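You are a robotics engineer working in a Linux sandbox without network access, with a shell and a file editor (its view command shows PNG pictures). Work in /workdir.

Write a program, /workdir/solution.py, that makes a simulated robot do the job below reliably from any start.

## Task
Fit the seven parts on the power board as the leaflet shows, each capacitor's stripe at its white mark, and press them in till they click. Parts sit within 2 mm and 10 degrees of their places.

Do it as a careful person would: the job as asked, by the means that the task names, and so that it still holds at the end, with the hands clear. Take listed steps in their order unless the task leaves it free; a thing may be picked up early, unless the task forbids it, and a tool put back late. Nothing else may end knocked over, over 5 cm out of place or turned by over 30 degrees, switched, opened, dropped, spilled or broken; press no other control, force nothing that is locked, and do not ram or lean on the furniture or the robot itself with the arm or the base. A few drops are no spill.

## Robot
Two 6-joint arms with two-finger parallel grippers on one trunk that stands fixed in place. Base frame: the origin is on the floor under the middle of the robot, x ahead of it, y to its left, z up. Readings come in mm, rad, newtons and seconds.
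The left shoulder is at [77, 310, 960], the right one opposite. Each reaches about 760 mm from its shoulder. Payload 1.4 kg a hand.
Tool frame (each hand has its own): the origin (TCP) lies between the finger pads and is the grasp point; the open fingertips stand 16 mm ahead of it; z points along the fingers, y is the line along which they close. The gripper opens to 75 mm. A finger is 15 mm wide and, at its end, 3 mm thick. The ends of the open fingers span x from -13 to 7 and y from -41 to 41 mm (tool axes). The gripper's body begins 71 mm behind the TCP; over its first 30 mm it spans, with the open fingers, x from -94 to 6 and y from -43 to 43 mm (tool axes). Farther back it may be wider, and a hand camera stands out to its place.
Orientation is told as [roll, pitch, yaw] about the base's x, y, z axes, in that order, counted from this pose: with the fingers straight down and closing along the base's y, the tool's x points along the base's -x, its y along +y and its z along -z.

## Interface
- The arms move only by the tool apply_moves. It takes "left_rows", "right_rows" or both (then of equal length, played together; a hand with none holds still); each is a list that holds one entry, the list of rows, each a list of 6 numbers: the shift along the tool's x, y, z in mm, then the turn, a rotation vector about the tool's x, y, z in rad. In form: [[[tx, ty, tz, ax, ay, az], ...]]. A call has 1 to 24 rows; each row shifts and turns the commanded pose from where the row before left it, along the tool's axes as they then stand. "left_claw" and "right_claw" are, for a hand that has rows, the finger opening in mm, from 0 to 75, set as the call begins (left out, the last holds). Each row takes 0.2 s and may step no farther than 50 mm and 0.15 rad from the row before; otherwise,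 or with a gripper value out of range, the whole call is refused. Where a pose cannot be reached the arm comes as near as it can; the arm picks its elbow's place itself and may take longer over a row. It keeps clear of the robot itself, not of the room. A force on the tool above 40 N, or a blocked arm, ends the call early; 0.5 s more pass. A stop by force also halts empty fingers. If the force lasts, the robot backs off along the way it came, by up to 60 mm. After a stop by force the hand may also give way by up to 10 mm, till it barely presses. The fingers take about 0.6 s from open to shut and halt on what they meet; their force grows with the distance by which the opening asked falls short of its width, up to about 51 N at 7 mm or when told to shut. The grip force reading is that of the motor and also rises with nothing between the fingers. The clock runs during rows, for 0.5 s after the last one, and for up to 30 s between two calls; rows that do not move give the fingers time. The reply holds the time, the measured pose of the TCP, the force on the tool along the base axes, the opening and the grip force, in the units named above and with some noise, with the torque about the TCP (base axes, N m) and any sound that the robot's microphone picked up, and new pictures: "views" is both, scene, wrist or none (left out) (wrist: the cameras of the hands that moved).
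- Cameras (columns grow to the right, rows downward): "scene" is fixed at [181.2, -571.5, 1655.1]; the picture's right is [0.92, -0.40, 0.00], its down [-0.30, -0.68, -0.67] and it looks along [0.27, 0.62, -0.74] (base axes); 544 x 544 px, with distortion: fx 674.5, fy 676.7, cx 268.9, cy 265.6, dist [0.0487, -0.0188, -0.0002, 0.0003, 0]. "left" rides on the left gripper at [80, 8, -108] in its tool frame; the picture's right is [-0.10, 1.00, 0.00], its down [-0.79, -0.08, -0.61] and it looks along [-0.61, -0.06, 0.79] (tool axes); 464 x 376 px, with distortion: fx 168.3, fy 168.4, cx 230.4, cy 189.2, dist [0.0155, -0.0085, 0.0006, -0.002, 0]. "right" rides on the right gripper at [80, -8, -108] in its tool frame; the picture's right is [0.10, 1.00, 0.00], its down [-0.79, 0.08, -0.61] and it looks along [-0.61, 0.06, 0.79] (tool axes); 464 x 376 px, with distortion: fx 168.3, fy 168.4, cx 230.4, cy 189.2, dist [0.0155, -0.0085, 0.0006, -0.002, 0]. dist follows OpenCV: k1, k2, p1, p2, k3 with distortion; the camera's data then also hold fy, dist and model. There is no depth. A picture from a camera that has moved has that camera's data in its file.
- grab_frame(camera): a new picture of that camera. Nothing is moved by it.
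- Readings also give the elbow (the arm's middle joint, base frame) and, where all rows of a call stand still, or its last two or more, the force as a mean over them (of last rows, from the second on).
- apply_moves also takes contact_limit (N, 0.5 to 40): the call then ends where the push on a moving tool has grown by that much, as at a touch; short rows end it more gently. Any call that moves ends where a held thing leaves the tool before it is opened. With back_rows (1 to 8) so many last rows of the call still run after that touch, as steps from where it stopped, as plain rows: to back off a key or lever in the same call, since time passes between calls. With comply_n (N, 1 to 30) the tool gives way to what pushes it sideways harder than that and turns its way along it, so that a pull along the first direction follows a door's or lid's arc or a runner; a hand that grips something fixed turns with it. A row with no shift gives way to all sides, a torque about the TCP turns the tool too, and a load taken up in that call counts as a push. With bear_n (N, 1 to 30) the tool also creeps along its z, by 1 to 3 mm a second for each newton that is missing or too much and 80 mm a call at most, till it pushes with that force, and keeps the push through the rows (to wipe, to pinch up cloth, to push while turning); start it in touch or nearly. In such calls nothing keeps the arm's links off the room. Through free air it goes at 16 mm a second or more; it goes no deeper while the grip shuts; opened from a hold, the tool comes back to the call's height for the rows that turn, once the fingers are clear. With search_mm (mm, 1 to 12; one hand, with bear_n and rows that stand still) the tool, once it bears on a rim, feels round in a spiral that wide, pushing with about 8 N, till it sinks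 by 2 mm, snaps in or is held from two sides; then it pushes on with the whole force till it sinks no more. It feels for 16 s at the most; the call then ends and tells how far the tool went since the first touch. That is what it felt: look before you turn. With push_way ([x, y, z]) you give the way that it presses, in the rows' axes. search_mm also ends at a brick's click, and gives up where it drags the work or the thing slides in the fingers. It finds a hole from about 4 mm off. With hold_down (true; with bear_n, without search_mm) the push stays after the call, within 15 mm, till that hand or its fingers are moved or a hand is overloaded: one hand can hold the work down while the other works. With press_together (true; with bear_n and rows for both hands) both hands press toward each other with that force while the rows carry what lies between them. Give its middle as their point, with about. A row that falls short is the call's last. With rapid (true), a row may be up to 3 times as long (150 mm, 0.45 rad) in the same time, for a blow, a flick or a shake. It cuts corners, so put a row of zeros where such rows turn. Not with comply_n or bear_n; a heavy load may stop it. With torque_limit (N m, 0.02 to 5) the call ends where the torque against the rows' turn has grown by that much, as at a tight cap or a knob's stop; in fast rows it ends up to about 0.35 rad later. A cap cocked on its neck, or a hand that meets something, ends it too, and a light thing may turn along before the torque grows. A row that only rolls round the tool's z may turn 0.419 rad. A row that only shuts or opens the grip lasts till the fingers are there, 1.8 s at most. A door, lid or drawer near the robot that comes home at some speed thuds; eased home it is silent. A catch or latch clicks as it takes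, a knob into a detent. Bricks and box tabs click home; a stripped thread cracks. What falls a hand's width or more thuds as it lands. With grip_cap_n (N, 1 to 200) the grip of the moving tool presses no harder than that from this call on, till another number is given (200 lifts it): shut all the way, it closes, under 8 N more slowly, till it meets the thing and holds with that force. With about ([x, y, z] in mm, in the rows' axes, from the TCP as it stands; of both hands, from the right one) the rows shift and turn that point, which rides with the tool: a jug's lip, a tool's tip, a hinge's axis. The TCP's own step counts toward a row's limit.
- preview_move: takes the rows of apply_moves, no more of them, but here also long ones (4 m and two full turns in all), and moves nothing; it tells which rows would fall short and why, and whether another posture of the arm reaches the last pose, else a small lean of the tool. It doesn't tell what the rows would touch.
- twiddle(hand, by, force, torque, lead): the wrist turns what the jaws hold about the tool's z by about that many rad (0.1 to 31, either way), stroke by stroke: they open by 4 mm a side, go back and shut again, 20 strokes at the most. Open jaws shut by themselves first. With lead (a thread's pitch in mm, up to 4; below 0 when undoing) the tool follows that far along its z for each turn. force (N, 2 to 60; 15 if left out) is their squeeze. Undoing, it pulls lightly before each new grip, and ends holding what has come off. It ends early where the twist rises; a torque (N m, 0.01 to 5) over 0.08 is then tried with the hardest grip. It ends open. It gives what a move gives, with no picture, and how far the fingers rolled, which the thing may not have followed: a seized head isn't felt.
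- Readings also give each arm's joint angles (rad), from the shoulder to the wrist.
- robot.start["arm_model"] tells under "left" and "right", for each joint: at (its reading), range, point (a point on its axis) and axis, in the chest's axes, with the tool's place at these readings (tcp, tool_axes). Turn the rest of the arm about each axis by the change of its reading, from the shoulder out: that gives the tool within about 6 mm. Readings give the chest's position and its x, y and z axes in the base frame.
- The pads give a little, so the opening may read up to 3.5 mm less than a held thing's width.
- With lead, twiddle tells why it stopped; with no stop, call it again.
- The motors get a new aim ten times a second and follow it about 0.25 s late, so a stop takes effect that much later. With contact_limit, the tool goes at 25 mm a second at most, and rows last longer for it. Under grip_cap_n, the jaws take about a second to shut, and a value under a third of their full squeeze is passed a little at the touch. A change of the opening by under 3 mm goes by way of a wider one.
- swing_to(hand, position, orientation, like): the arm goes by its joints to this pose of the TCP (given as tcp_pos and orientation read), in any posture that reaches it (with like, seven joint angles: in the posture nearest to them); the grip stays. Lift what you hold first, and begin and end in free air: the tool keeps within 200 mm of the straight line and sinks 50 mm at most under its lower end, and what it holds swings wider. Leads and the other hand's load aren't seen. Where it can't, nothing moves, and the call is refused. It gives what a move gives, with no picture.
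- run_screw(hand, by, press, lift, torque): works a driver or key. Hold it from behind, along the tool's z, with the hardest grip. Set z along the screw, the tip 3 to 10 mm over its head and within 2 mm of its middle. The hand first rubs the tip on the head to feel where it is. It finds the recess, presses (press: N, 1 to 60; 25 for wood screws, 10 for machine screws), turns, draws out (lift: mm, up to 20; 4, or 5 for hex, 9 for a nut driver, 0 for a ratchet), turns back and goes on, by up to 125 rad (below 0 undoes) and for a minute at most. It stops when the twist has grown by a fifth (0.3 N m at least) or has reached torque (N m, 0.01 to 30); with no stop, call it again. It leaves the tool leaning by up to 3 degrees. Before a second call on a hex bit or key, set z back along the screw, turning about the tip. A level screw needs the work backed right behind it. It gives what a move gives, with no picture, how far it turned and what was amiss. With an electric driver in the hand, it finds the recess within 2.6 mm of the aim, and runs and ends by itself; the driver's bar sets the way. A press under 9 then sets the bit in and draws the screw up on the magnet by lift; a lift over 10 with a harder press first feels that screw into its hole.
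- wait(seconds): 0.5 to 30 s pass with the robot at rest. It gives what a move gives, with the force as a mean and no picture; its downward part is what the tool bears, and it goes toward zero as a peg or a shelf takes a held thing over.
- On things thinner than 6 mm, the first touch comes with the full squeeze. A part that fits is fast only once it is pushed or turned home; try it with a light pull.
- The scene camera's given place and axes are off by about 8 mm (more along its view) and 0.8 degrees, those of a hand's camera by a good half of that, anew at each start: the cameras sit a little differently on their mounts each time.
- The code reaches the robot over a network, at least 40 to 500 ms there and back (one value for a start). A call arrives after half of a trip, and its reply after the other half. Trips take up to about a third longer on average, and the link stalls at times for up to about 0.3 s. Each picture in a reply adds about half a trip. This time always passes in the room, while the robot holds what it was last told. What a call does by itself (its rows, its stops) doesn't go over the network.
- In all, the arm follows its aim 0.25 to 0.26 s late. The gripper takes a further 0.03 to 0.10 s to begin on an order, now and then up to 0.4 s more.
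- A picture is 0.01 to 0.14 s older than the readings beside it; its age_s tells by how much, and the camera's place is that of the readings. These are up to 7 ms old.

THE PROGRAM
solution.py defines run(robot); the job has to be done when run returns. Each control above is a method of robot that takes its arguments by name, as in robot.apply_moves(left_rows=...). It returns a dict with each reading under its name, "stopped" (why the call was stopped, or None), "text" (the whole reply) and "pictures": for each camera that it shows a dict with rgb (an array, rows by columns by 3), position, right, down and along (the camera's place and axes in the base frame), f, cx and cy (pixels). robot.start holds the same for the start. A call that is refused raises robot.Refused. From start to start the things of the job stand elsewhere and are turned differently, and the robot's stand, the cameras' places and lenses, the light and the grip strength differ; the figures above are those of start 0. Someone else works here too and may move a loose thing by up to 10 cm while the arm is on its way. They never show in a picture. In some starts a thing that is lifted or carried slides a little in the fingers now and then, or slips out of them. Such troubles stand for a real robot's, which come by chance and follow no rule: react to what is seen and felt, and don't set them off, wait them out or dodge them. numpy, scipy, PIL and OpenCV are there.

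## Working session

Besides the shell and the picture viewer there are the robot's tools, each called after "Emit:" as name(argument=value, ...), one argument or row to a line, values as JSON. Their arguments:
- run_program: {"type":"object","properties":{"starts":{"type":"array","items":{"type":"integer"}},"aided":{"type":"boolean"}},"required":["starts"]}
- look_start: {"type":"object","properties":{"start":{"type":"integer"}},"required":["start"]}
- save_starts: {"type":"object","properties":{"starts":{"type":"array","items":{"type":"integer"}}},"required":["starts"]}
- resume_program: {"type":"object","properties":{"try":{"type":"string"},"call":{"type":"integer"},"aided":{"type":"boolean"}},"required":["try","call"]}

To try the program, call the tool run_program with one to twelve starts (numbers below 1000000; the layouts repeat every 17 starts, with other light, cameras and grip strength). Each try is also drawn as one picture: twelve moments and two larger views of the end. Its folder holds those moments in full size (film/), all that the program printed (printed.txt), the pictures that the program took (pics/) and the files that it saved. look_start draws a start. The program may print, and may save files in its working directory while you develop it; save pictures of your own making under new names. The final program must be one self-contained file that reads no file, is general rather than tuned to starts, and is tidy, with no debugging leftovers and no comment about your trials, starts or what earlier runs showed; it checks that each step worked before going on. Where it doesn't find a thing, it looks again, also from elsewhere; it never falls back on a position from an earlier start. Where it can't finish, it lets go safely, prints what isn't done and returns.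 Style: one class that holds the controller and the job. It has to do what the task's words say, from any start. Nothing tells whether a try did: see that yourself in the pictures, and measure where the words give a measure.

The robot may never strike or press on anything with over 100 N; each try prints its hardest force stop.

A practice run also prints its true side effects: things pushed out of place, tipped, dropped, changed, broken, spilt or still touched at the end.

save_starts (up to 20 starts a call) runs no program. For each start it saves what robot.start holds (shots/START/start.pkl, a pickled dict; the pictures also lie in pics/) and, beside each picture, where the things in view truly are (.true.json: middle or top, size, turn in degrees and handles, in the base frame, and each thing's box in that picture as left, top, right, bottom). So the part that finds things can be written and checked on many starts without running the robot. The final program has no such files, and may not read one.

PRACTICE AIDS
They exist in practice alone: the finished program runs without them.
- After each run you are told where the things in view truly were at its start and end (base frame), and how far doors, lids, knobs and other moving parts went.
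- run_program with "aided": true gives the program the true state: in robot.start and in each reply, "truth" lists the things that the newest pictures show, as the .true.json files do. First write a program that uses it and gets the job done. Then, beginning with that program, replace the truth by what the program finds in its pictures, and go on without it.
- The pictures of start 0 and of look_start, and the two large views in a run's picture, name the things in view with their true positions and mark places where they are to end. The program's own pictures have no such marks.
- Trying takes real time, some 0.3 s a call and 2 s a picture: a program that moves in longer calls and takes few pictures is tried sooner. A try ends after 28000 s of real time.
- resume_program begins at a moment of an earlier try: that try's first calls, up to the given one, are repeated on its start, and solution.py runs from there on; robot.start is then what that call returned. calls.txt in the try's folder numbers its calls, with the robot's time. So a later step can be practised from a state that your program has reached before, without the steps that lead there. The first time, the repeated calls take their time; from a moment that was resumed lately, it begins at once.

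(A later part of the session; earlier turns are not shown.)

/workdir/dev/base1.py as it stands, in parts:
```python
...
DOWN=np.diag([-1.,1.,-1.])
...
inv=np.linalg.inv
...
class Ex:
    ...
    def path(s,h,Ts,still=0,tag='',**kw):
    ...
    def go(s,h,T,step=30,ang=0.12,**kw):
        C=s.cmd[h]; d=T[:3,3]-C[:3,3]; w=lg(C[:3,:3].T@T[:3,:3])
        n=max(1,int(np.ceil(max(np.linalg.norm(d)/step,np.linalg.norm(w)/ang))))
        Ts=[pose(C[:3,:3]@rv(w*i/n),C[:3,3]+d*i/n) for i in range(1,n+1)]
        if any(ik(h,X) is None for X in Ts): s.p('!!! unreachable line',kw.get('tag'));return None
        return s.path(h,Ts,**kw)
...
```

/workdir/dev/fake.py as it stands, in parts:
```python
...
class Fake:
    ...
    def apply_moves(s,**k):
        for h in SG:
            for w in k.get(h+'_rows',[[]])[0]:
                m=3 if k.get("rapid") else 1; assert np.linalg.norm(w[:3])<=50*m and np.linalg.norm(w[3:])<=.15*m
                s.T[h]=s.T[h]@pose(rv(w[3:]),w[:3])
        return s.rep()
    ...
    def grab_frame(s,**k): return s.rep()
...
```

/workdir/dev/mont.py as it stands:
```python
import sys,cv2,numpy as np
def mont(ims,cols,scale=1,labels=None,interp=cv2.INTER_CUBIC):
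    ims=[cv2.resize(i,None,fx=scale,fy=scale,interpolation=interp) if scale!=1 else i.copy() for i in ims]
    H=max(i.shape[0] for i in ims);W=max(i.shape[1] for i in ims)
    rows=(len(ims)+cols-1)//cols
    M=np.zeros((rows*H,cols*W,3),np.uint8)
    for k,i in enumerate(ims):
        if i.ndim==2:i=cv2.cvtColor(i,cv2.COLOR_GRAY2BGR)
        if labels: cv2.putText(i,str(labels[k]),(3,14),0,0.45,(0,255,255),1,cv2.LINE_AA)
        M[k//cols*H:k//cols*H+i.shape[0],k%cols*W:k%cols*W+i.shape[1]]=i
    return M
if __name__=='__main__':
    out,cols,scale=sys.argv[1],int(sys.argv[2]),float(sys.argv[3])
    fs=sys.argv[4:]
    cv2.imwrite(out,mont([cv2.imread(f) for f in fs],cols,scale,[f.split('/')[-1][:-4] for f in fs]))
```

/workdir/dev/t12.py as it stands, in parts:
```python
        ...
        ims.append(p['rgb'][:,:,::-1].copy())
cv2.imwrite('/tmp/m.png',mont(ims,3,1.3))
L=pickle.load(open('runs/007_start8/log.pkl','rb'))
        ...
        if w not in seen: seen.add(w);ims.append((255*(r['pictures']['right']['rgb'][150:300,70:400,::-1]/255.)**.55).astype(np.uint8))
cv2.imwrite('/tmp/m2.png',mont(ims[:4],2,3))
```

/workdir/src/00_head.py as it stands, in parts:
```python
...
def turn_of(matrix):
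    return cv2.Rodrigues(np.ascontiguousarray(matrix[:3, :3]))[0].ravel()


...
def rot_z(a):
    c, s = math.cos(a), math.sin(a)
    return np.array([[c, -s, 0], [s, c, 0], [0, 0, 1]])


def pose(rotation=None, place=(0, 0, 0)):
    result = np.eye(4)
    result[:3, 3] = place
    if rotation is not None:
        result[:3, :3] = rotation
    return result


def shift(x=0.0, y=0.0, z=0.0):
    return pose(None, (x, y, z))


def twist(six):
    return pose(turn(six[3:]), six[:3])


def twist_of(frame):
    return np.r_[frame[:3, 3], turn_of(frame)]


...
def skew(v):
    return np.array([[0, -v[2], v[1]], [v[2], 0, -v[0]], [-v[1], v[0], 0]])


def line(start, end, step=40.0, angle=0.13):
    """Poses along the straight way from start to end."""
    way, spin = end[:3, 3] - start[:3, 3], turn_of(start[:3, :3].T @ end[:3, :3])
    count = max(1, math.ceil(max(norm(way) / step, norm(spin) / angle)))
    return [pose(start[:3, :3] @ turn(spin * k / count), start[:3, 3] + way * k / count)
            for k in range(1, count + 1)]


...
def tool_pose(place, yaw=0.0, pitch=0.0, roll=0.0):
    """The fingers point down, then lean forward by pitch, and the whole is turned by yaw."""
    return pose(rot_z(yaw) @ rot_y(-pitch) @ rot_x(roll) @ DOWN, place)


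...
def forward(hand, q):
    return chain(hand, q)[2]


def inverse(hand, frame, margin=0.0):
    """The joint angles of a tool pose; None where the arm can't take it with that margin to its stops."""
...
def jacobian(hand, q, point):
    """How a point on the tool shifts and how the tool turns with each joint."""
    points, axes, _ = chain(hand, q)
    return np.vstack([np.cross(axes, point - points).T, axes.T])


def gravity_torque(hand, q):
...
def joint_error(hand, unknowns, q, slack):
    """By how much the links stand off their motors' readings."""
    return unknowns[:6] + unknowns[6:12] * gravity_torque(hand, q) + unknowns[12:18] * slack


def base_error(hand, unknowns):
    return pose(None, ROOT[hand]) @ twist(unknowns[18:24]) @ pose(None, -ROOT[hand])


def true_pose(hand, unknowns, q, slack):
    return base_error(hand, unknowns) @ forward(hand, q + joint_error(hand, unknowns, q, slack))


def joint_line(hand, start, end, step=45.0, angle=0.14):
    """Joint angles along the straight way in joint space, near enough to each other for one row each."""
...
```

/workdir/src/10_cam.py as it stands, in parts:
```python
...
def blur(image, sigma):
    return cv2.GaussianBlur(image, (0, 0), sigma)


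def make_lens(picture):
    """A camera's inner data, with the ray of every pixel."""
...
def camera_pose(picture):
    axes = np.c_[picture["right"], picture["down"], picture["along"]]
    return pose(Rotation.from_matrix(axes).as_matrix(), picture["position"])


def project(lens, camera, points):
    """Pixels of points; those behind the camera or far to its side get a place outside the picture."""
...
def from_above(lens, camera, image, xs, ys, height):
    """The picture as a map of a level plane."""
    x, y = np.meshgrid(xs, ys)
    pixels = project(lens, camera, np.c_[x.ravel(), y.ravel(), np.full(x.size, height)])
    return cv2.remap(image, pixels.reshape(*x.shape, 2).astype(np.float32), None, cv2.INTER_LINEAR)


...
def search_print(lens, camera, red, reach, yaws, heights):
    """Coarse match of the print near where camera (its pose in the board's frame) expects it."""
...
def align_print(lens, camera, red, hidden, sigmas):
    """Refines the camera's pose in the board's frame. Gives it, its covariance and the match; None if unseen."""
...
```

```bash
cd /workdir; cat > src/50_rig.py <<'E'
class BoardFitter:
    """The arms' controller and the job."""

    def __init__(self, robot):
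        self.robot = robot
        self.reply = robot.start
        self.lens = {name: make_lens(picture) for name, picture in robot.start["pictures"].items()}
        self.command = {hand: self.read_pose(hand) for hand in SIDE}
        self.mount = {hand: inv(self.command[hand]) @ camera_pose(robot.start["pictures"][hand]) for hand in SIDE}
        self.joints = {hand: self.read_joints(hand) for hand in SIDE}
        self.slack = {hand: np.zeros(6) for hand in SIDE}
        self.unknowns = {hand: USUAL.copy() for hand in SIDE}
        self.claw = {hand: 75.0 for hand in SIDE}
        self.board = None
        self.sightings = []
        self.heard = ""
        self.prepare_job()

    # ------------------------------------------------------------ readings

    def read_pose(self, hand):
        rotation = Rotation.from_euler("xyz", self.reply[hand + "_orientation"]).as_matrix()
        return pose(rotation @ DOWN, self.reply[hand + "_tcp_pos"])

    def read_joints(self, hand):
        q, side = np.delete(self.reply[hand + "_joint angles"], 2), SIDE[hand]
        q = np.array([-side * q[0], q[1], q[2], q[3], side * (q[4] - math.pi / 2), side * q[5]])
        finer = inverse(hand, self.read_pose(hand), -0.05)
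        return finer if finer is not None and abs(finer - q).max() < 0.01 else q

    def force(self, hand):
        return np.array(self.reply[hand + "_ft_force"])

    def opening(self, hand):
        return self.reply[hand + "_grip_width"]

    def tool(self, hand):
        """Where the tool truly is."""
        return true_pose(hand, self.unknowns[hand], self.joints[hand], self.slack[hand])

    def joints_for(self, hand, target, margin=0.02):
        """The motor angles that truly bring the tool to target; None if it is out of reach."""
        q = inverse(hand, inv(base_error(hand, self.unknowns[hand])) @ target, -0.06)
        if q is None:
            return None
        q = q - joint_error(hand, self.unknowns[hand], q, self.slack[hand])
        return q if (q >= LOWEST + margin).all() and (q <= HIGHEST - margin).all() else None

    def absorb(self, reply, ways=()):
        """Takes in a reply, and follows the play in the joints along the ways that they were told to go."""
        self.reply = reply
        self.heard += " ".join(row for row in reply["text"].lower().split("\n") if "click" in row)
        for hand in SIDE:
            motor, passed = self.joints[hand], []
            for q in dict(ways).get(hand, [])[:-1]:
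                motor = np.clip(motor, q - DEAD_BAND, q + DEAD_BAND)
                passed.append(motor)
            for q in passed + [self.read_joints(hand)]:
                self.slack[hand] = np.clip(self.slack[hand] + (q - self.joints[hand]) / PLAY, -1, 1)
                self.joints[hand] = q

    # ------------------------------------------------------------ motion

    def drive(self, ways, rest=1, claws=(), views=None, **options):
        """Sends the hands through lists of commanded joint angles. Tells whether they went all the way."""
        self.claw.update(claws)
        length = max(len(way) for way in ways.values()) + rest
        frames = {}
        for hand, way in ways.items():
            frames[hand] = [self.command[hand]]
            for q in way:
                frames[hand] += line(frames[hand][-1], forward(hand, q), 49.0, 0.149)
            length = max(length, len(frames[hand]) - 1 + rest)
        for way in frames.values():
            way += [way[-1]] * (length + 1 - len(way))
        for first in range(0, length, 24):
            order, told = dict(options), {}
            for hand, way in frames.items():
                part = way[first:first + 25]
                order[hand + "_rows"] = [[twist_of(inv(a) @ b).tolist() for a, b in zip(part, part[1:])]]
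                order[hand + "_claw"] = float(self.claw[hand])
                told[hand] = [q for q in (inverse(hand, frame) for frame in part[1:]) if q is not None]
            if views and first + 24 >= length:
                order["views"] = views
            reply = self.robot.apply_moves(**order)
            self.absorb(reply, () if reply["stopped"] else told)
            for hand, way in frames.items():
                part = way[first:first + 25]
                self.command[hand] = self.stopped_at(hand, part) if reply["stopped"] else part[-1]
            if reply["stopped"]:
                return False
        return True

    def stopped_at(self, hand, frames):
        """The commanded pose after a stop: on the way of the rows, as far along as the tool got."""
        way = frames[:1] + [step for a, b in zip(frames, frames[1:]) for step in line(a, b, 0.5, 0.005)]
        reached = inv(self.read_pose(hand))
        return min(way, key=lambda frame: norm(twist_of(reached @ frame) * (1, 1, 1, 50, 50, 50)))

    def against_friction(self, hand, way):
        """Commands for a way of motor angles: each joint is led by as much as its friction holds it back."""
        commands, last = [], self.joints[hand]
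        for q in way:
            commands.append(np.clip(q + DEAD_BAND * np.clip((q - last) / 0.002, -1, 1), LOWEST, HIGHEST))
            last = q
        return commands

    def straight(self, hand, target, step=25.0):
        """Commands that take the tool straight to target; None if the way is out of reach."""
        way = [self.joints_for(hand, frame, 0.0) for frame in line(self.tool(hand), target, step, 0.1)]
        return None if any(q is None for q in way) else self.against_friction(hand, way)

    def set_claw(self, hand, width, rest=3, **options):
        self.drive({hand: []}, rest, {hand: width}, **options)

    # ------------------------------------------------------------ pictures and calibration

    def view(self, hand, picture):
        rgb = picture["rgb"]
        return Record(hand=hand, rgb=rgb, lens=self.lens[hand], q=self.joints[hand], slack=self.slack[hand],
                      opening=self.opening(hand), on_board=None)

    def look(self, hand):
        picture = self.reply.get("pictures", {}).pop(hand, None)
        if picture is None:
            picture = self.robot.grab_frame(camera=hand)["pictures"][hand]
        return self.view(hand, picture)

    def eye(self, hand):
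        """The camera's true pose on the tool."""
        return self.mount[hand] @ twist(self.unknowns[hand][24:])

    def camera(self, view):
        """The camera's pose as the calibrated arm tells it."""
        return true_pose(view.hand, self.unknowns[view.hand], view.q, view.slack) @ self.eye(view.hand)

    def sight_board(self, view, search=0, hidden=None):
        """Matches the board's print in a view and keeps the result for calibration."""
        red = view.rgb[:, :, 0].astype(np.float32) / 255
        dark = cv2.morphologyEx((view.rgb[:, :, 1] < 75).astype(np.uint8), cv2.MORPH_OPEN, np.ones((5, 5)))
        dark = cv2.dilate(dark, np.ones((7, 7))) > 0
        camera = inv(self.board) @ self.camera(view)
        if search:
            spans = np.arange(-(search // 15), search // 15 + 1)
            camera = search_print(view.lens, camera, red, search, spans * 3 * DEG, np.clip(spans[::2], -1, 1) * 10)
        found = align_print(view.lens, camera, red, dark if hidden is None else dark | hidden,
                            (4, 2, 1.2, 0.7) if search else (2.5, 1.2, 0.7))
        self.log("sight", view.hand, found and (found[2], twist_of(inv(self.camera(view)) @ self.board @ found[0])))  #DBG
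        if found is None or found[2] < 0.6:
            return False
        view.on_board = found[0]
        self.sightings.append(Record(hand=view.hand, q=view.q, slack=view.slack, on_board=found[0], spread=found[1]))
        self.calibrate()
        return True

    def calibrate(self):
        """Fits both arms' unknowns and the board's place to all sightings of the board and the fingers."""
        for _ in range(2):
            normal, pull = np.diag(np.r_[1e-4, 1e-4, 1.0, 1 / SPREAD ** 2, 1 / SPREAD ** 2]), np.zeros(63)
            slot = {"left": np.s_[3:33], "right": np.s_[33:]}
            for hand in SIDE:
                pull[slot[hand]] = (USUAL - self.unknowns[hand]) / SPREAD ** 2
                for information, mount in self.finger_marks[hand]:
                    normal[slot[hand], slot[hand]][24:, 24:] += information
                    pull[slot[hand]][24:] += information @ (mount - self.unknowns[hand][24:])
            for seen in self.sightings:
                hand, camera = seen.hand, self.camera(seen)
                local = np.kron(np.eye(2), camera[:3, :3].T)

                def about(centre):
                    return local @ np.block([[np.eye(3), skew(centre - camera[:3, 3])], [np.zeros((3, 3)), np.eye(3)]])

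                by_joint = local @ jacobian(hand, seen.q, camera[:3, 3])
                slopes = np.zeros((6, 63))
                slopes[:, :3] = -about(self.board[:3, 3])[:, (0, 1, 5)]
                slopes[:, slot[hand]] = np.c_[by_joint, by_joint * gravity_torque(hand, seen.q),
                                              by_joint * seen.slack, about(ROOT[hand]), np.eye(6)]
                noise = by_joint * (7e-4, 4e-4, 6e-4, 1e-3, 1e-3, 1e-3)
                weight = inv(seen.spread + noise @ noise.T + np.diag([0.02] * 3 + [1e-7] * 3))
                miss = twist_of(inv(camera) @ self.board @ seen.on_board)
                if len(self.sightings) > 8:
                    weight /= max(1.0, miss @ weight @ miss / 30)
                normal += slopes.T @ weight @ slopes
                pull += slopes.T @ weight @ miss
            step = np.linalg.solve(normal, pull)
            self.board = pose(rot_z(step[2]) @ self.board[:3, :3], self.board[:3, 3] + (step[0], step[1], 0))
            for hand in SIDE:
                self.unknowns[hand] = self.unknowns[hand] + step[slot[hand]]

E
cat > dev/dbg.py <<'E'

import os, pickle, time, threading, sys
np.set_printoptions(precision=2, suppress=True, linewidth=220)
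def watchdog(seconds):
    t=threading.Timer(seconds,lambda: os._exit(3)); t.daemon=True; t.start()
def _log(self,*a):
    if not hasattr(self,'_out'): self._out=open('out.txt','w')
    print('%.0f'%self.reply['clock'],*[('%.2f'%x if isinstance(x,(float,np.floating)) else x) for x in a],file=self._out,flush=True)
BoardFitter.log=_log
def deg6(t): return np.asarray(t)*[1,1,1,1/DEG,1/DEG,1/DEG]
E
cat > dev/lib.py <<'E'
import sys,glob,os
sys.path.insert(0,'/workdir/dev')
_src=''.join(open(f).read() for f in sorted(glob.glob('/workdir/src/*.py')))+open('/workdir/dev/dbg.py').read()
open('/tmp/lib_src.py','w').write(_src)
exec(compile(_src,'/tmp/lib_src.py','exec'))
from mont import mont
def offline(start,quiet=True):
    f=BoardFitter(Record(start=start))
    f.log=(lambda *a:None) if quiet else print
    return f
E
cat > src/80_job.py <<'E'
    def prepare_job(self):
        self.finger_marks = {hand: [] for hand in SIDE}

E
cat > dev/t14.py <<'E'
from lib import *
res={}
for st in (8,25,42,59):
    L=pickle.load(open(f'/workdir/runs/007_start{st}/log.pkl','rb'));f=offline(L[0]);f.board=pose(rot_z(-90*DEG),[431,0,BOARD_Z]);V=[];n=0
    t=time.time()
    for r in L[1:]:
        f.absorb(r)
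        for h in SIDE:
            qc=inverse(h,r['cmd'][h])
            if qc is not None: f.slack[h]=np.sign(qc-f.joints[h])
        if r['tag']!='board':continue
        for h,p in r['pictures'].items():
            v=f.view(h,p);k=sum(x.hand==h for x in V);V.append(v);pred=f.camera(v);B=f.board
            ok=f.sight_board(v,search=36 if k<2 else 0)
            if ok and st==8 and k<12: print(h,k,deg6(twist_of(inv(B)@pred@inv(v.on_board))))
            n+=not ok
    E=np.array([deg6(twist_of(inv(f.board)@f.camera(v)@inv(v.on_board))) for v in V if v.on_board is not None])
    print(st,'fail',n,'rms',np.sqrt((E**2).mean(0)),f.board[:3,3],time.time()-t)
    for h in SIDE: u=f.unknowns[h];print('  ',h,u[:6]/DEG,u[6:12]/DEG,u[12:18]/DEG,deg6(u[18:24]),deg6(u[24:]))
    for v in V: v.eye=f.eye(v.hand)
    res[st]=dict(unknowns=f.unknowns,board=f.board,views=V)
pickle.dump(res,open('/tmp/cal14.pkl','wb'))
E
cd dev; timeout 400 python3 t14.py
```

```text
left 0 [-0.05 -3.29 -4.21 -1.11  0.41 -1.27]
left 1 [-1.73  1.55  0.41  0.06 -0.16  0.3 ]
left 2 [-1.36  1.55 -0.28 -0.01  0.04  0.29]
left 5 [-0.42  2.25  1.47 -0.01  0.06  0.28]
left 6 [-0.44  0.21  0.45  0.34 -1.6  -0.03]
left 7 [ 0.54 -0.17 -0.13  0.11 -0.05 -0.  ]
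left 8 [-0.22  0.3  -0.14  0.13 -0.13  0.04]
left 9 [-0.33 -0.32  0.21 -0.27  0.12 -0.04]
left 10 [ 0.9  -0.11  0.05 -0.33 -0.2   0.11]
left 11 [-0.3   0.3  -0.49  0.18  0.    0.  ]
right 0 [-3.99  2.69 -8.33  0.37  1.24 -2.6 ]
right 1 [ 0.3   0.34  0.22 -0.01  0.06  0.04]
right 2 [ 0.03  0.26  0.38  0.09 -0.01  0.  ]
right 4 [ 0.39 -0.16  5.38  0.35  0.88 -0.48]
right 5 [-0.64  0.52  0.37 -0.33  0.5   0.09]
right 6 [-0.77 -0.15 -0.05 -0.05  0.15  0.12]
right 7 [ 0.3   0.1   0.43 -0.01  0.02  0.02]
right 8 [-0.42  0.26  0.24  0.02  0.05  0.01]
right 9 [ 0.02 -0.29  0.36  0.14 -0.16 -0.18]
right 10 [-0.29 -0.32  0.08 -0.36 -0.06  0.21]
right 11 [-0.05  0.11 -0.21 -0.2  -0.05  0.06]
8 fail 3 rms [0.33 0.34 0.22 0.12 0.1  0.08] [425.93  -7.13 791.6 ] 10.859654664993286
   left [-0.92 -0.03 -0.32 -0.45  0.1   0.72] [0.   0.04 0.1  0.36 0.34 0.35] [-0.14 -0.03  0.    0.   -0.04 -0.05] [-0.24 -0.54  0.09  0.29 -0.65 -0.07] [-2.24  0.64  0.85 -0.41  0.33  0.26]
   right [-0.96  0.25 -0.44  2.59  0.19  2.29] [0.   0.03 0.08 0.28 0.48 0.33] [-0.18 -0.05  0.    0.02 -0.05 -0.05] [ 0.24  0.54 -1.98 -0.36 -0.76 -0.07] [ 3.84 -0.73 -8.82 -0.26  0.47 -0.31]
25 fail 3 rms [0.23 0.21 0.17 0.12 0.08 0.06] [425.52  -7.13 791.6 ] 11.36942720413208
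   left [-1.   -0.07 -0.35 -0.37  0.06  0.51] [0.   0.03 0.1  0.33 0.36 0.35] [-0.15 -0.03 -0.01 -0.01 -0.03 -0.04] [-0.25 -0.14 -0.33  0.32 -0.6  -0.07] [-0.84  0.64 -2.62  0.08  0.12  0.03]
   right [-0.92  0.11 -0.42  2.47  0.23  2.35] [0.   0.03 0.1  0.27 0.44 0.34] [-0.17 -0.04 -0.    0.   -0.05 -0.05] [ 0.25  0.14 -0.97 -0.54 -0.61 -0.07] [ 2.43  3.54  8.41 -0.68 -0.02 -0.53]
42 fail 0 rms [0.19 0.27 0.31 0.15 0.1  0.09] [425.6   -7.19 791.6 ] 12.66296648979187
   left [-1.03  0.04 -0.38 -0.5   0.11  0.26] [0.   0.05 0.11 0.39 0.44 0.33] [-0.15 -0.04  0.01  0.02 -0.04 -0.05] [-0.25  0.2   0.7   0.22 -0.69 -0.07] [ 0.09  1.37  6.55 -0.13  0.68 -0.07]
   right [-0.87  0.19 -0.5   2.52  0.2   2.22] [0.   0.03 0.09 0.34 0.45 0.34] [-0.17 -0.04 -0.   -0.   -0.05 -0.05] [ 0.25 -0.2  -1.83 -0.41 -0.7  -0.06] [-4.21 -0.71  3.86 -0.31  0.28  0.08]
59 fail 0 rms [0.24 0.23 0.27 0.12 0.09 0.07] [425.28  -7.53 791.6 ] 10.594854354858398
   left [-1.05  0.04 -0.31 -0.41  0.07  0.39] [0.   0.04 0.1  0.33 0.38 0.34] [-0.16 -0.03 -0.   -0.   -0.04 -0.05] [-0.26 -0.27 -0.1   0.22 -0.72 -0.07] [-0.54  0.38 -0.35 -0.25  0.65  0.17]
   right [-0.92  0.1  -0.24  2.38  0.21  2.3 ] [0.   0.03 0.09 0.32 0.43 0.34] [-0.17 -0.04 -0.01  0.01 -0.04 -0.04] [ 0.26  0.27 -1.54 -0.48 -0.71 -0.07] [ 0.82  0.65 -2.96 -0.5   0.09 -0.37]
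```

```bash
cd /workdir/dev; cat > t15.py <<'E'
from lib import *
res=pickle.load(open('/tmp/cal14.pkl','rb'))
L=pickle.load(open('/workdir/runs/005_start8/log.pkl','rb'));f=offline(L[0]);f.unknowns=res[8]['unknowns'];f.board=res[8]['board']
V=[]
for r in L[1:]:
    f.absorb(r)
    if r['tag']=='fing' and r.get('pictures'):
        v=f.view('right',r['pictures']['right']);V.append((v,inv(f.tool('left'))@f.camera(v)))
def plane(v,C,O,a,b,ra,rb,s=7):
    A,B=np.meshgrid(np.arange(*ra,1/s),np.arange(*rb,1/s));X=np.array(O)+A[...,None]*a+B[...,None]*b
    px=project(v.lens,C,X).reshape(*A.shape,2).astype(np.float32)
    im=cv2.remap((255*(v.rgb[:,:,::-1]/255.)**.6).astype(np.uint8),px,None,cv2.INTER_CUBIC)
    for t in range(-200,200,10):
        if ra[0]<t<ra[1]: x=int((t-ra[0])*s);cv2.line(im,(x,0),(x,9999),(0,255,255) if t else (0,0,255),1);cv2.putText(im,str(t),(x+2,12),0,.4,(0,0,255))
        if rb[0]<t<rb[1]: y=int((t-rb[0])*s);cv2.line(im,(0,y),(9999,y),(0,255,255) if t else (0,0,255),1);cv2.putText(im,str(t),(2,y-2),0,.4,(0,0,255))
    return im
ex,ey,ez=np.eye(3)
ims=[plane(*V[4],(0,-7.1,0),ez,ex,(-90,25),(-100,20)),plane(*V[3],(0,-7.1,0),ez,ex,(-230,25),(-120,110),3.5)]
cv2.imwrite('/tmp/m.png',mont(ims,2))
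ims=[];seen=set()
for v in res[8]['views']:
    w=round(v.opening/5)
    if v.hand=='right' and w not in seen:
        seen.add(w);ims.append(plane(v,v.eye,(6.5,0,0),ey,-ez,(-85,85),(-25,80),5))
cv2.imwrite('/tmp/m2.png',mont(ims[:4],2));print(seen)
E
timeout 100 python3 t15.py
```

```text
{0, 3, 6, 10, 15}
```

View /tmp/m.png

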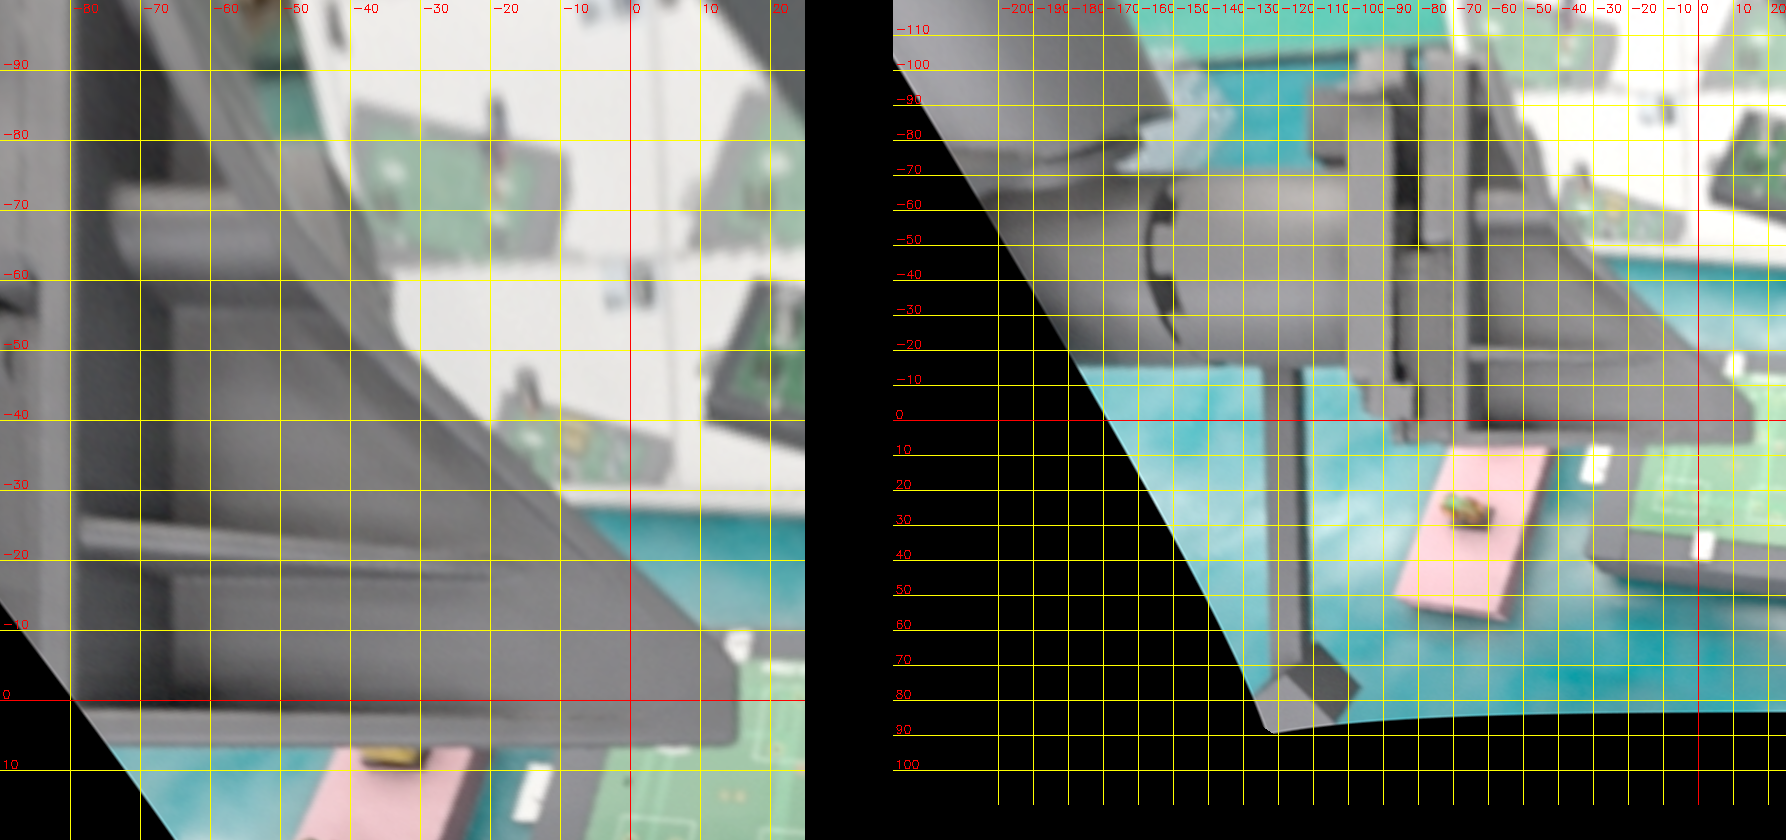

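View /tmp/m2.png

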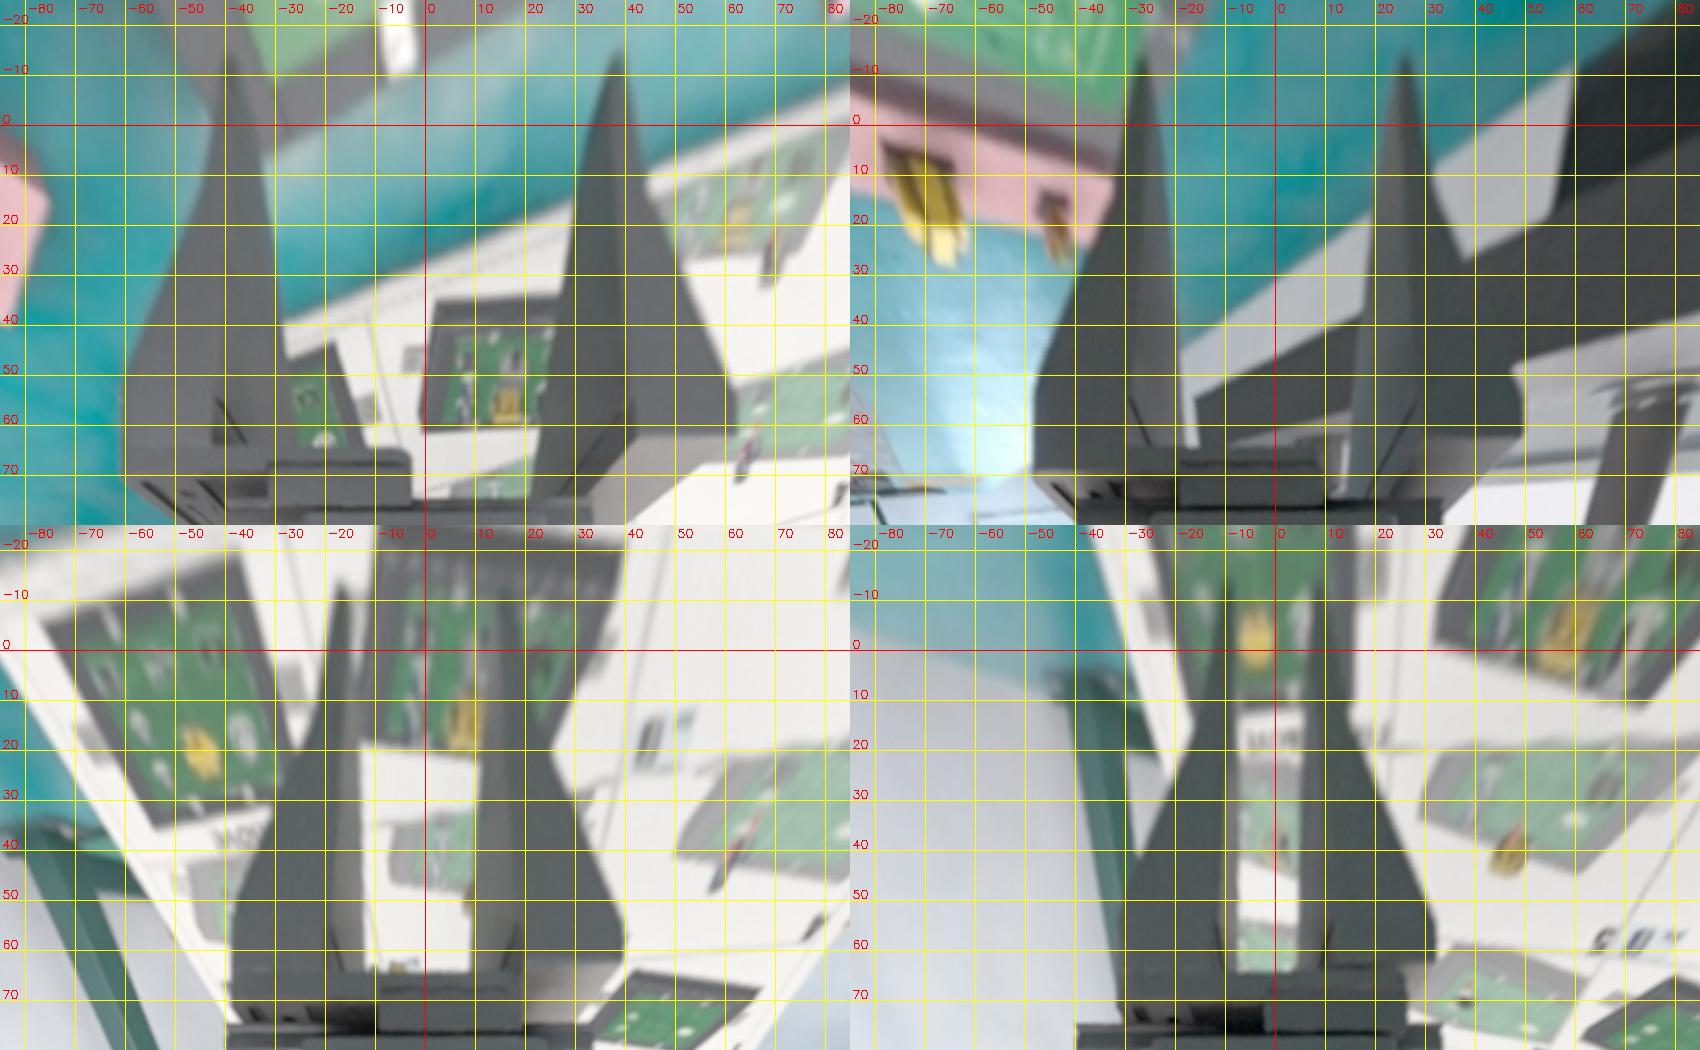

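```bash
cd /workdir; cat > dev/build.py <<'E'
"""build.py dev <script>  |  build.py final"""
import sys,glob,re
src=''.join(open(f).read() for f in sorted(glob.glob('/workdir/src/*.py')))
if sys.argv[1]=='final':
    src=''.join(l for l in src.splitlines(True) if '#DBG' not in l)
else:
    src+=open('/workdir/dev/dbg.py').read()+open('/workdir/dev/rec.py').read()+open(sys.argv[2]).read()
compile(src,'solution.py','exec'); open('/workdir/solution.py','w').write(src); print(len(src.splitlines()),'lines')
E
cat > dev/rec.py <<'E'

class Tape:
    """records every call and reply"""
    def __init__(s,robot):
        s.robot=robot; s.Refused=robot.Refused; s.f=open('tape.pkl','wb'); s.n=0; s.tag=''; s.start=robot.start; s.put('start',{},robot.start)
    def put(s,name,k,r):
        pickle.dump((s.n,name,k,s.tag,r),s.f); s.f.flush(); s.n+=1
    def __getattr__(s,name):
        def call(**k):
            r=getattr(s.robot,name)(**k); s.put(name,k,r); return r
        return call
E
cat >> dev/lib.py <<'E'
def tape(path):
    f=open(path if path.endswith('.pkl') else path+'/tape.pkl','rb');out=[]
    while True:
        try: out.append(pickle.load(f))
        except EOFError: return out
E
cat > dev/ex.py <<'E'

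def by_camera(f,hand,place,yaw,pitch,roll=0):
    T=tool_pose((0,0,0),yaw*DEG,pitch*DEG,roll*DEG);T[:3,3]=np.array(place)-T[:3,:3]@f.eye(hand)[:3,3];return T
def swing(f,targets,**k):
    ways={}
    for h,T in targets.items():
        q=f.joints_for(h,T)
        if q is None: f.log('!!! unreachable',h,T[:3,3]);return False
        ways[h]=f.against_friction(h,joint_line(h,f.joints[h],q,35,.11))
    f.drive(ways,k.pop('rest',2),**k);return True
def go(f,h,T,tag='',step=25,**k):
    w=f.straight(h,T,step)
    if w is None: f.log('!!! unreachable line',h,T[:3,3]);return False
    ok=f.drive({h:w},k.pop('rest',1),**k);M=f.tool(h)
    f.log('go',tag,h,T[:3,3],'err',M[:3,3]-T[:3,3],turn_of(M[:3,:3]@T[:3,:3].T)/DEG,'F',f.force(h),f.opening(h),f.reply['stopped'] or '',extra(f));return True
def extra(f): return [l for l in f.reply['text'].split('\n') if not l.startswith(('left_','right_','chest','clock','right joints','left joints'))] or ''
PARK={h:tool_pose((290,290*s,950),0,20*DEG) for h,s in SIDE.items()}
def survey(f):
    swing(f,{h:by_camera(f,h,(280,140*s,1040),-15*s,18) for h,s in SIDE.items()},views='wrist')
    V=[f.look(h) for h in SIDE];xs,ys=np.arange(300,660,2.),np.arange(-180,220,2.);S=0
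    for v in V:
        r,g,b=v.rgb.astype(np.float32).transpose(2,0,1)
        S=np.maximum(S,from_above(v.lens,f.camera(v),((g>b+15)&(g>r+10)).astype(np.float32),xs,ys,BOARD_Z))
    S=cv2.blur(S,(45,65));i,j=np.unravel_index(S.argmax(),S.shape);f.board=pose(rot_z(-90*DEG),(xs[j],ys[i],BOARD_Z));f.log('board',f.board[:3,3],S.max())
    B=f.board[:3,3].copy()
    for h,s in SIDE.items():
        swing(f,{OTHER[h]:PARK[OTHER[h]]})
        for k,(az,el,d,dy,dp,roll) in enumerate([(25,55,190,0,0,0),(25,35,190,0,5,0),(70,55,180,0,0,0),(-25,50,190,0,0,0),(30,65,160,0,15,25),(40,50,170,0,-5,-30),(85,40,180,0,0,20)]):
            a=-s*az*DEG;c=B+d*np.array([-math.cos(a)*math.cos(el*DEG),-math.sin(a)*math.cos(el*DEG),math.sin(el*DEG)])
            if swing(f,{h:by_camera(f,h,c,a/DEG,90-el-12+dp,roll*s)},views='wrist'):
                f.sight_board(f.look(h),search=30 if k<2 else 15)
        swing(f,{h:PARK[h]})
    for v in V: f.sight_board(v,15)
    for h in SIDE: u=f.unknowns[h];f.log(h,u[:6]/DEG,deg6(u[18:24]),deg6(u[24:]),f.board[:3,3])
E
cat > dev/p4.py <<'E'
exec(open('/workdir/dev/ex.py').read())
SEAT={'barrel jack':(52.4,-28,11),'ring choke':(-43,-26,24),'small capacitor':(44,29,21),'transformer':(0,20,25),'heat sink':(3,-26.3,27),'large capacitor':(-44,20,31)}
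PLAN={8:['transformer'],25:['barrel jack'],42:['small capacitor'],59:['ring choke'],76:['large capacitor'],4:['heat sink']}
def run(robot):
    watchdog(900)
    st=int(os.getcwd().split('start')[-1]);t=Tape(robot);f=BoardFitter(t);truth=robot.start['truth']
    survey(f)
    for name in PLAN[st]:
        p=[x for x in truth if x['name']==name and x['tilt']==0][0];H=SEAT[name][2]
        h='left' if p['centre'][1]>0 else 'right';o=OTHER[h];s=SIDE[h]
        yaw=p['yaw']+{'large capacitor':90,'small capacitor':-90}.get(name,0)
        P=pose(rot_z(yaw*DEG),(*p['centre'][:2],BLOCK_Z));f.log(p)
        deep=min(9,H-3)
        G=tool_pose((0,0,H-deep),90*DEG,15*DEG)@shift(0,0,-15.5)
        go(f,h,shift(z=70)@P@G,claws={h:45});t.tag='pre';go(f,h,shift(z=25)@P@G,views='wrist');go(f,h,P@G,views='wrist',step=10);go(f,h,P@G)
        t.tag='grip';f.set_claw(h,0,6,views='wrist');f.log('grip',f.opening(h),f.reply[h+'_gripper_force'],f.force(h))
        hold=inv(f.tool(h))@P;hold[1,3]=0
        t.tag='lift'
        for z in (3,8,15,60): go(f,h,shift(z=z)@P@G,views='wrist' if z==60 else None)
        t.tag='show';c=np.array([370,60*s,930.]);shown=[]
        for yw,pt,rl,sp in [(-20,0,0,0),(-20,0,0,70),(-20,0,0,-70),(-20,0,0,-115),(-60,50,0,0),(-60,50,0,90),(-60,50,0,-90)]:
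            T=tool_pose((0,0,0),yw*s*DEG,pt*DEG)@pose(rot_z(sp*s*DEG));T[:3,3]=c-(T@hold@shift(z=H/2))[:3,3]
            To=by_camera(f,o,c+(-35,-65*s,-5),0,0);To=by_camera(f,o,c+(-45,-65*s,-5),20*s,75,0)
            if not swing(f,{h:T}): continue
            if not shown: swing(f,{o:shift(0,-80*s,0)@To});go(f,o,To)
            f.drive({h:[],o:[]},1,views='wrist');shown.append(1)
            pickle.dump((f.look(h),f.look(o),f.tool(h),f.tool(o),hold,{k:f.eye(k) for k in SIDE}),open(f'show{len(shown)}.pkl','wb'))
        go(f,o,shift(0,-100*s,0)@To);swing(f,{o:PARK[o]})
        u,v,_=SEAT[name];S=f.board@shift(u,v,0);t.tag='insert'
        swing(f,{h:shift(z=70)@S@inv(hold)});go(f,h,shift(z=12)@S@inv(hold),views='wrist')
        def where(): return deg6(twist_of(inv(S)@f.tool(h)@hold))
        pts=sorted([(a,b) for a in range(-3,4) for b in range(-3,4) if abs(a)+abs(b)<=4],key=lambda x:-math.hypot(*x))
        for a,b in pts:
            X=S@shift(a,b,0)
            go(f,h,shift(z=16)@X@inv(hold),rest=0)
            q=f.straight(h,shift(z=-5)@X@inv(hold),5);f.drive({h:q},1);w=where()
            f.log('TOUCH',a,b,w,f.force(h),f.opening(h),extra(f))
            if w[2]<2.5: break
        t.tag='press';f.drive({h:[]},1,views='wrist');X=shift(*(S[:3,:3]@[*where()[:2],0]))@S
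        for z in (-10,-18,-26,-34,-42,-50):
            f.drive({h:f.straight(h,shift(z=z)@X@inv(hold),60)[-1:]},1);f.log('PRESS',z,where(),f.force(h),f.opening(h),extra(f))
            if f.heard: break
        f.drive({h:[]},1,views='wrist')
        for z in (-10,0,6,14):
            f.drive({h:f.straight(h,shift(z=z)@X@inv(hold),60)[-1:]},1);f.log('PULL',z,where(),f.force(h),f.opening(h),extra(f))
        go(f,h,X@inv(hold));f.set_claw(h,40,4);go(f,h,shift(z=60)@X@inv(hold),views='wrist')
    pickle.dump((f.unknowns,f.board),open('cal.pkl','wb'))
E
cat > dev/fake.py <<'E'
import sys,os,pickle,json,glob; sys.path.insert(0,'/workdir')
import solution as S, numpy as np
from scipy.spatial.transform import Rotation as Rot
class Fake:
    class Refused(Exception): pass
    def __init__(s,st):
        s.start=pickle.load(open(f'/workdir/shots/{st%17}/start.pkl','rb'));s.n=0
        s.start['truth']=[t for f in glob.glob(f'/workdir/shots/{st%17}/pics/*.true.json') for t in json.load(open(f))['things']]
        s.T={h:S.pose(Rot.from_euler('xyz',s.start[h+'_orientation']).as_matrix()@S.DOWN,s.start[h+'_tcp_pos']) for h in S.SIDE}
    def rep(s):
        r=dict(s.start);r['pictures']=dict(r['pictures']);s.n+=1;r['clock']=s.n
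        for h,g in S.SIDE.items():
            r[h+'_tcp_pos']=s.T[h][:3,3].tolist();r[h+'_orientation']=Rot.from_matrix(s.T[h][:3,:3]@S.DOWN).as_euler('xyz').tolist()
            q=S.inverse(h,s.T[h],-.2); assert q is not None
            r[h+'_joint angles']=[-g*q[0],q[1],0,q[2],q[3],np.pi/2+g*q[4],g*q[5]]
        return r
    def apply_moves(s,**k):
        for h in S.SIDE:
            for w in k.get(h+'_rows',[[]])[0]:
                m=3 if k.get("rapid") else 1; assert np.linalg.norm(w[:3])<=50*m and np.linalg.norm(w[3:])<=.15*m
                s.T[h]=s.T[h]@S.twist(w)
        return s.rep()
    def swing_to(s,**k): return s.rep()
    def grab_frame(s,**k): return s.rep()
    def wait(s,**k): return s.rep()
    def preview_move(s,**k): return s.rep()
BOARD={8:(426,-7),4:(480,0),16:(450,0)}
for st in map(int,sys.argv[1:]):
    def sb(self,*a,**k): self.board=S.pose(S.rot_z(-90*S.DEG),(*BOARD.get(st%17,(450,0)),S.BOARD_Z));return True
    S.BoardFitter.sight_board=sb
    os.makedirs(f'/tmp/f/start{st}',exist_ok=True);os.chdir(f'/tmp/f/start{st}');f=Fake(st);S.run(f);print(st,f.n,'calls',[l[:70] for l in open('out.txt') if '!!!' in l])
E
sed -i "s/B=f.board\[:3,3\].copy()/f.sight_board(V[0],30);B=f.board[:3,3].copy()/; s/for v in V: f.sight_board(v,15)/f.sight_board(V[1],15)/" dev/ex.py
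python3 dev/build.py dev dev/p4.py; timeout 250 python3 dev/fake.py 8 25 42 59 76 4
```

```text
605 lines
8 65 calls ['37 !!! unreachable left [369.43  65.51 954.45]\n']
25 65 calls ['37 !!! unreachable right [369.64 -64.37 948.69]\n']
42 65 calls ['37 !!! unreachable right [369.59 -65.2  951.12]\n']
59 65 calls ['37 !!! unreachable left [369.45  65.26 953.24]\n']
76 65 calls ['37 !!! unreachable right [369.5  -66.47 956.74]\n']
4 65 calls ['37 !!! unreachable left [369.53  65.93 954.46]\n']
```

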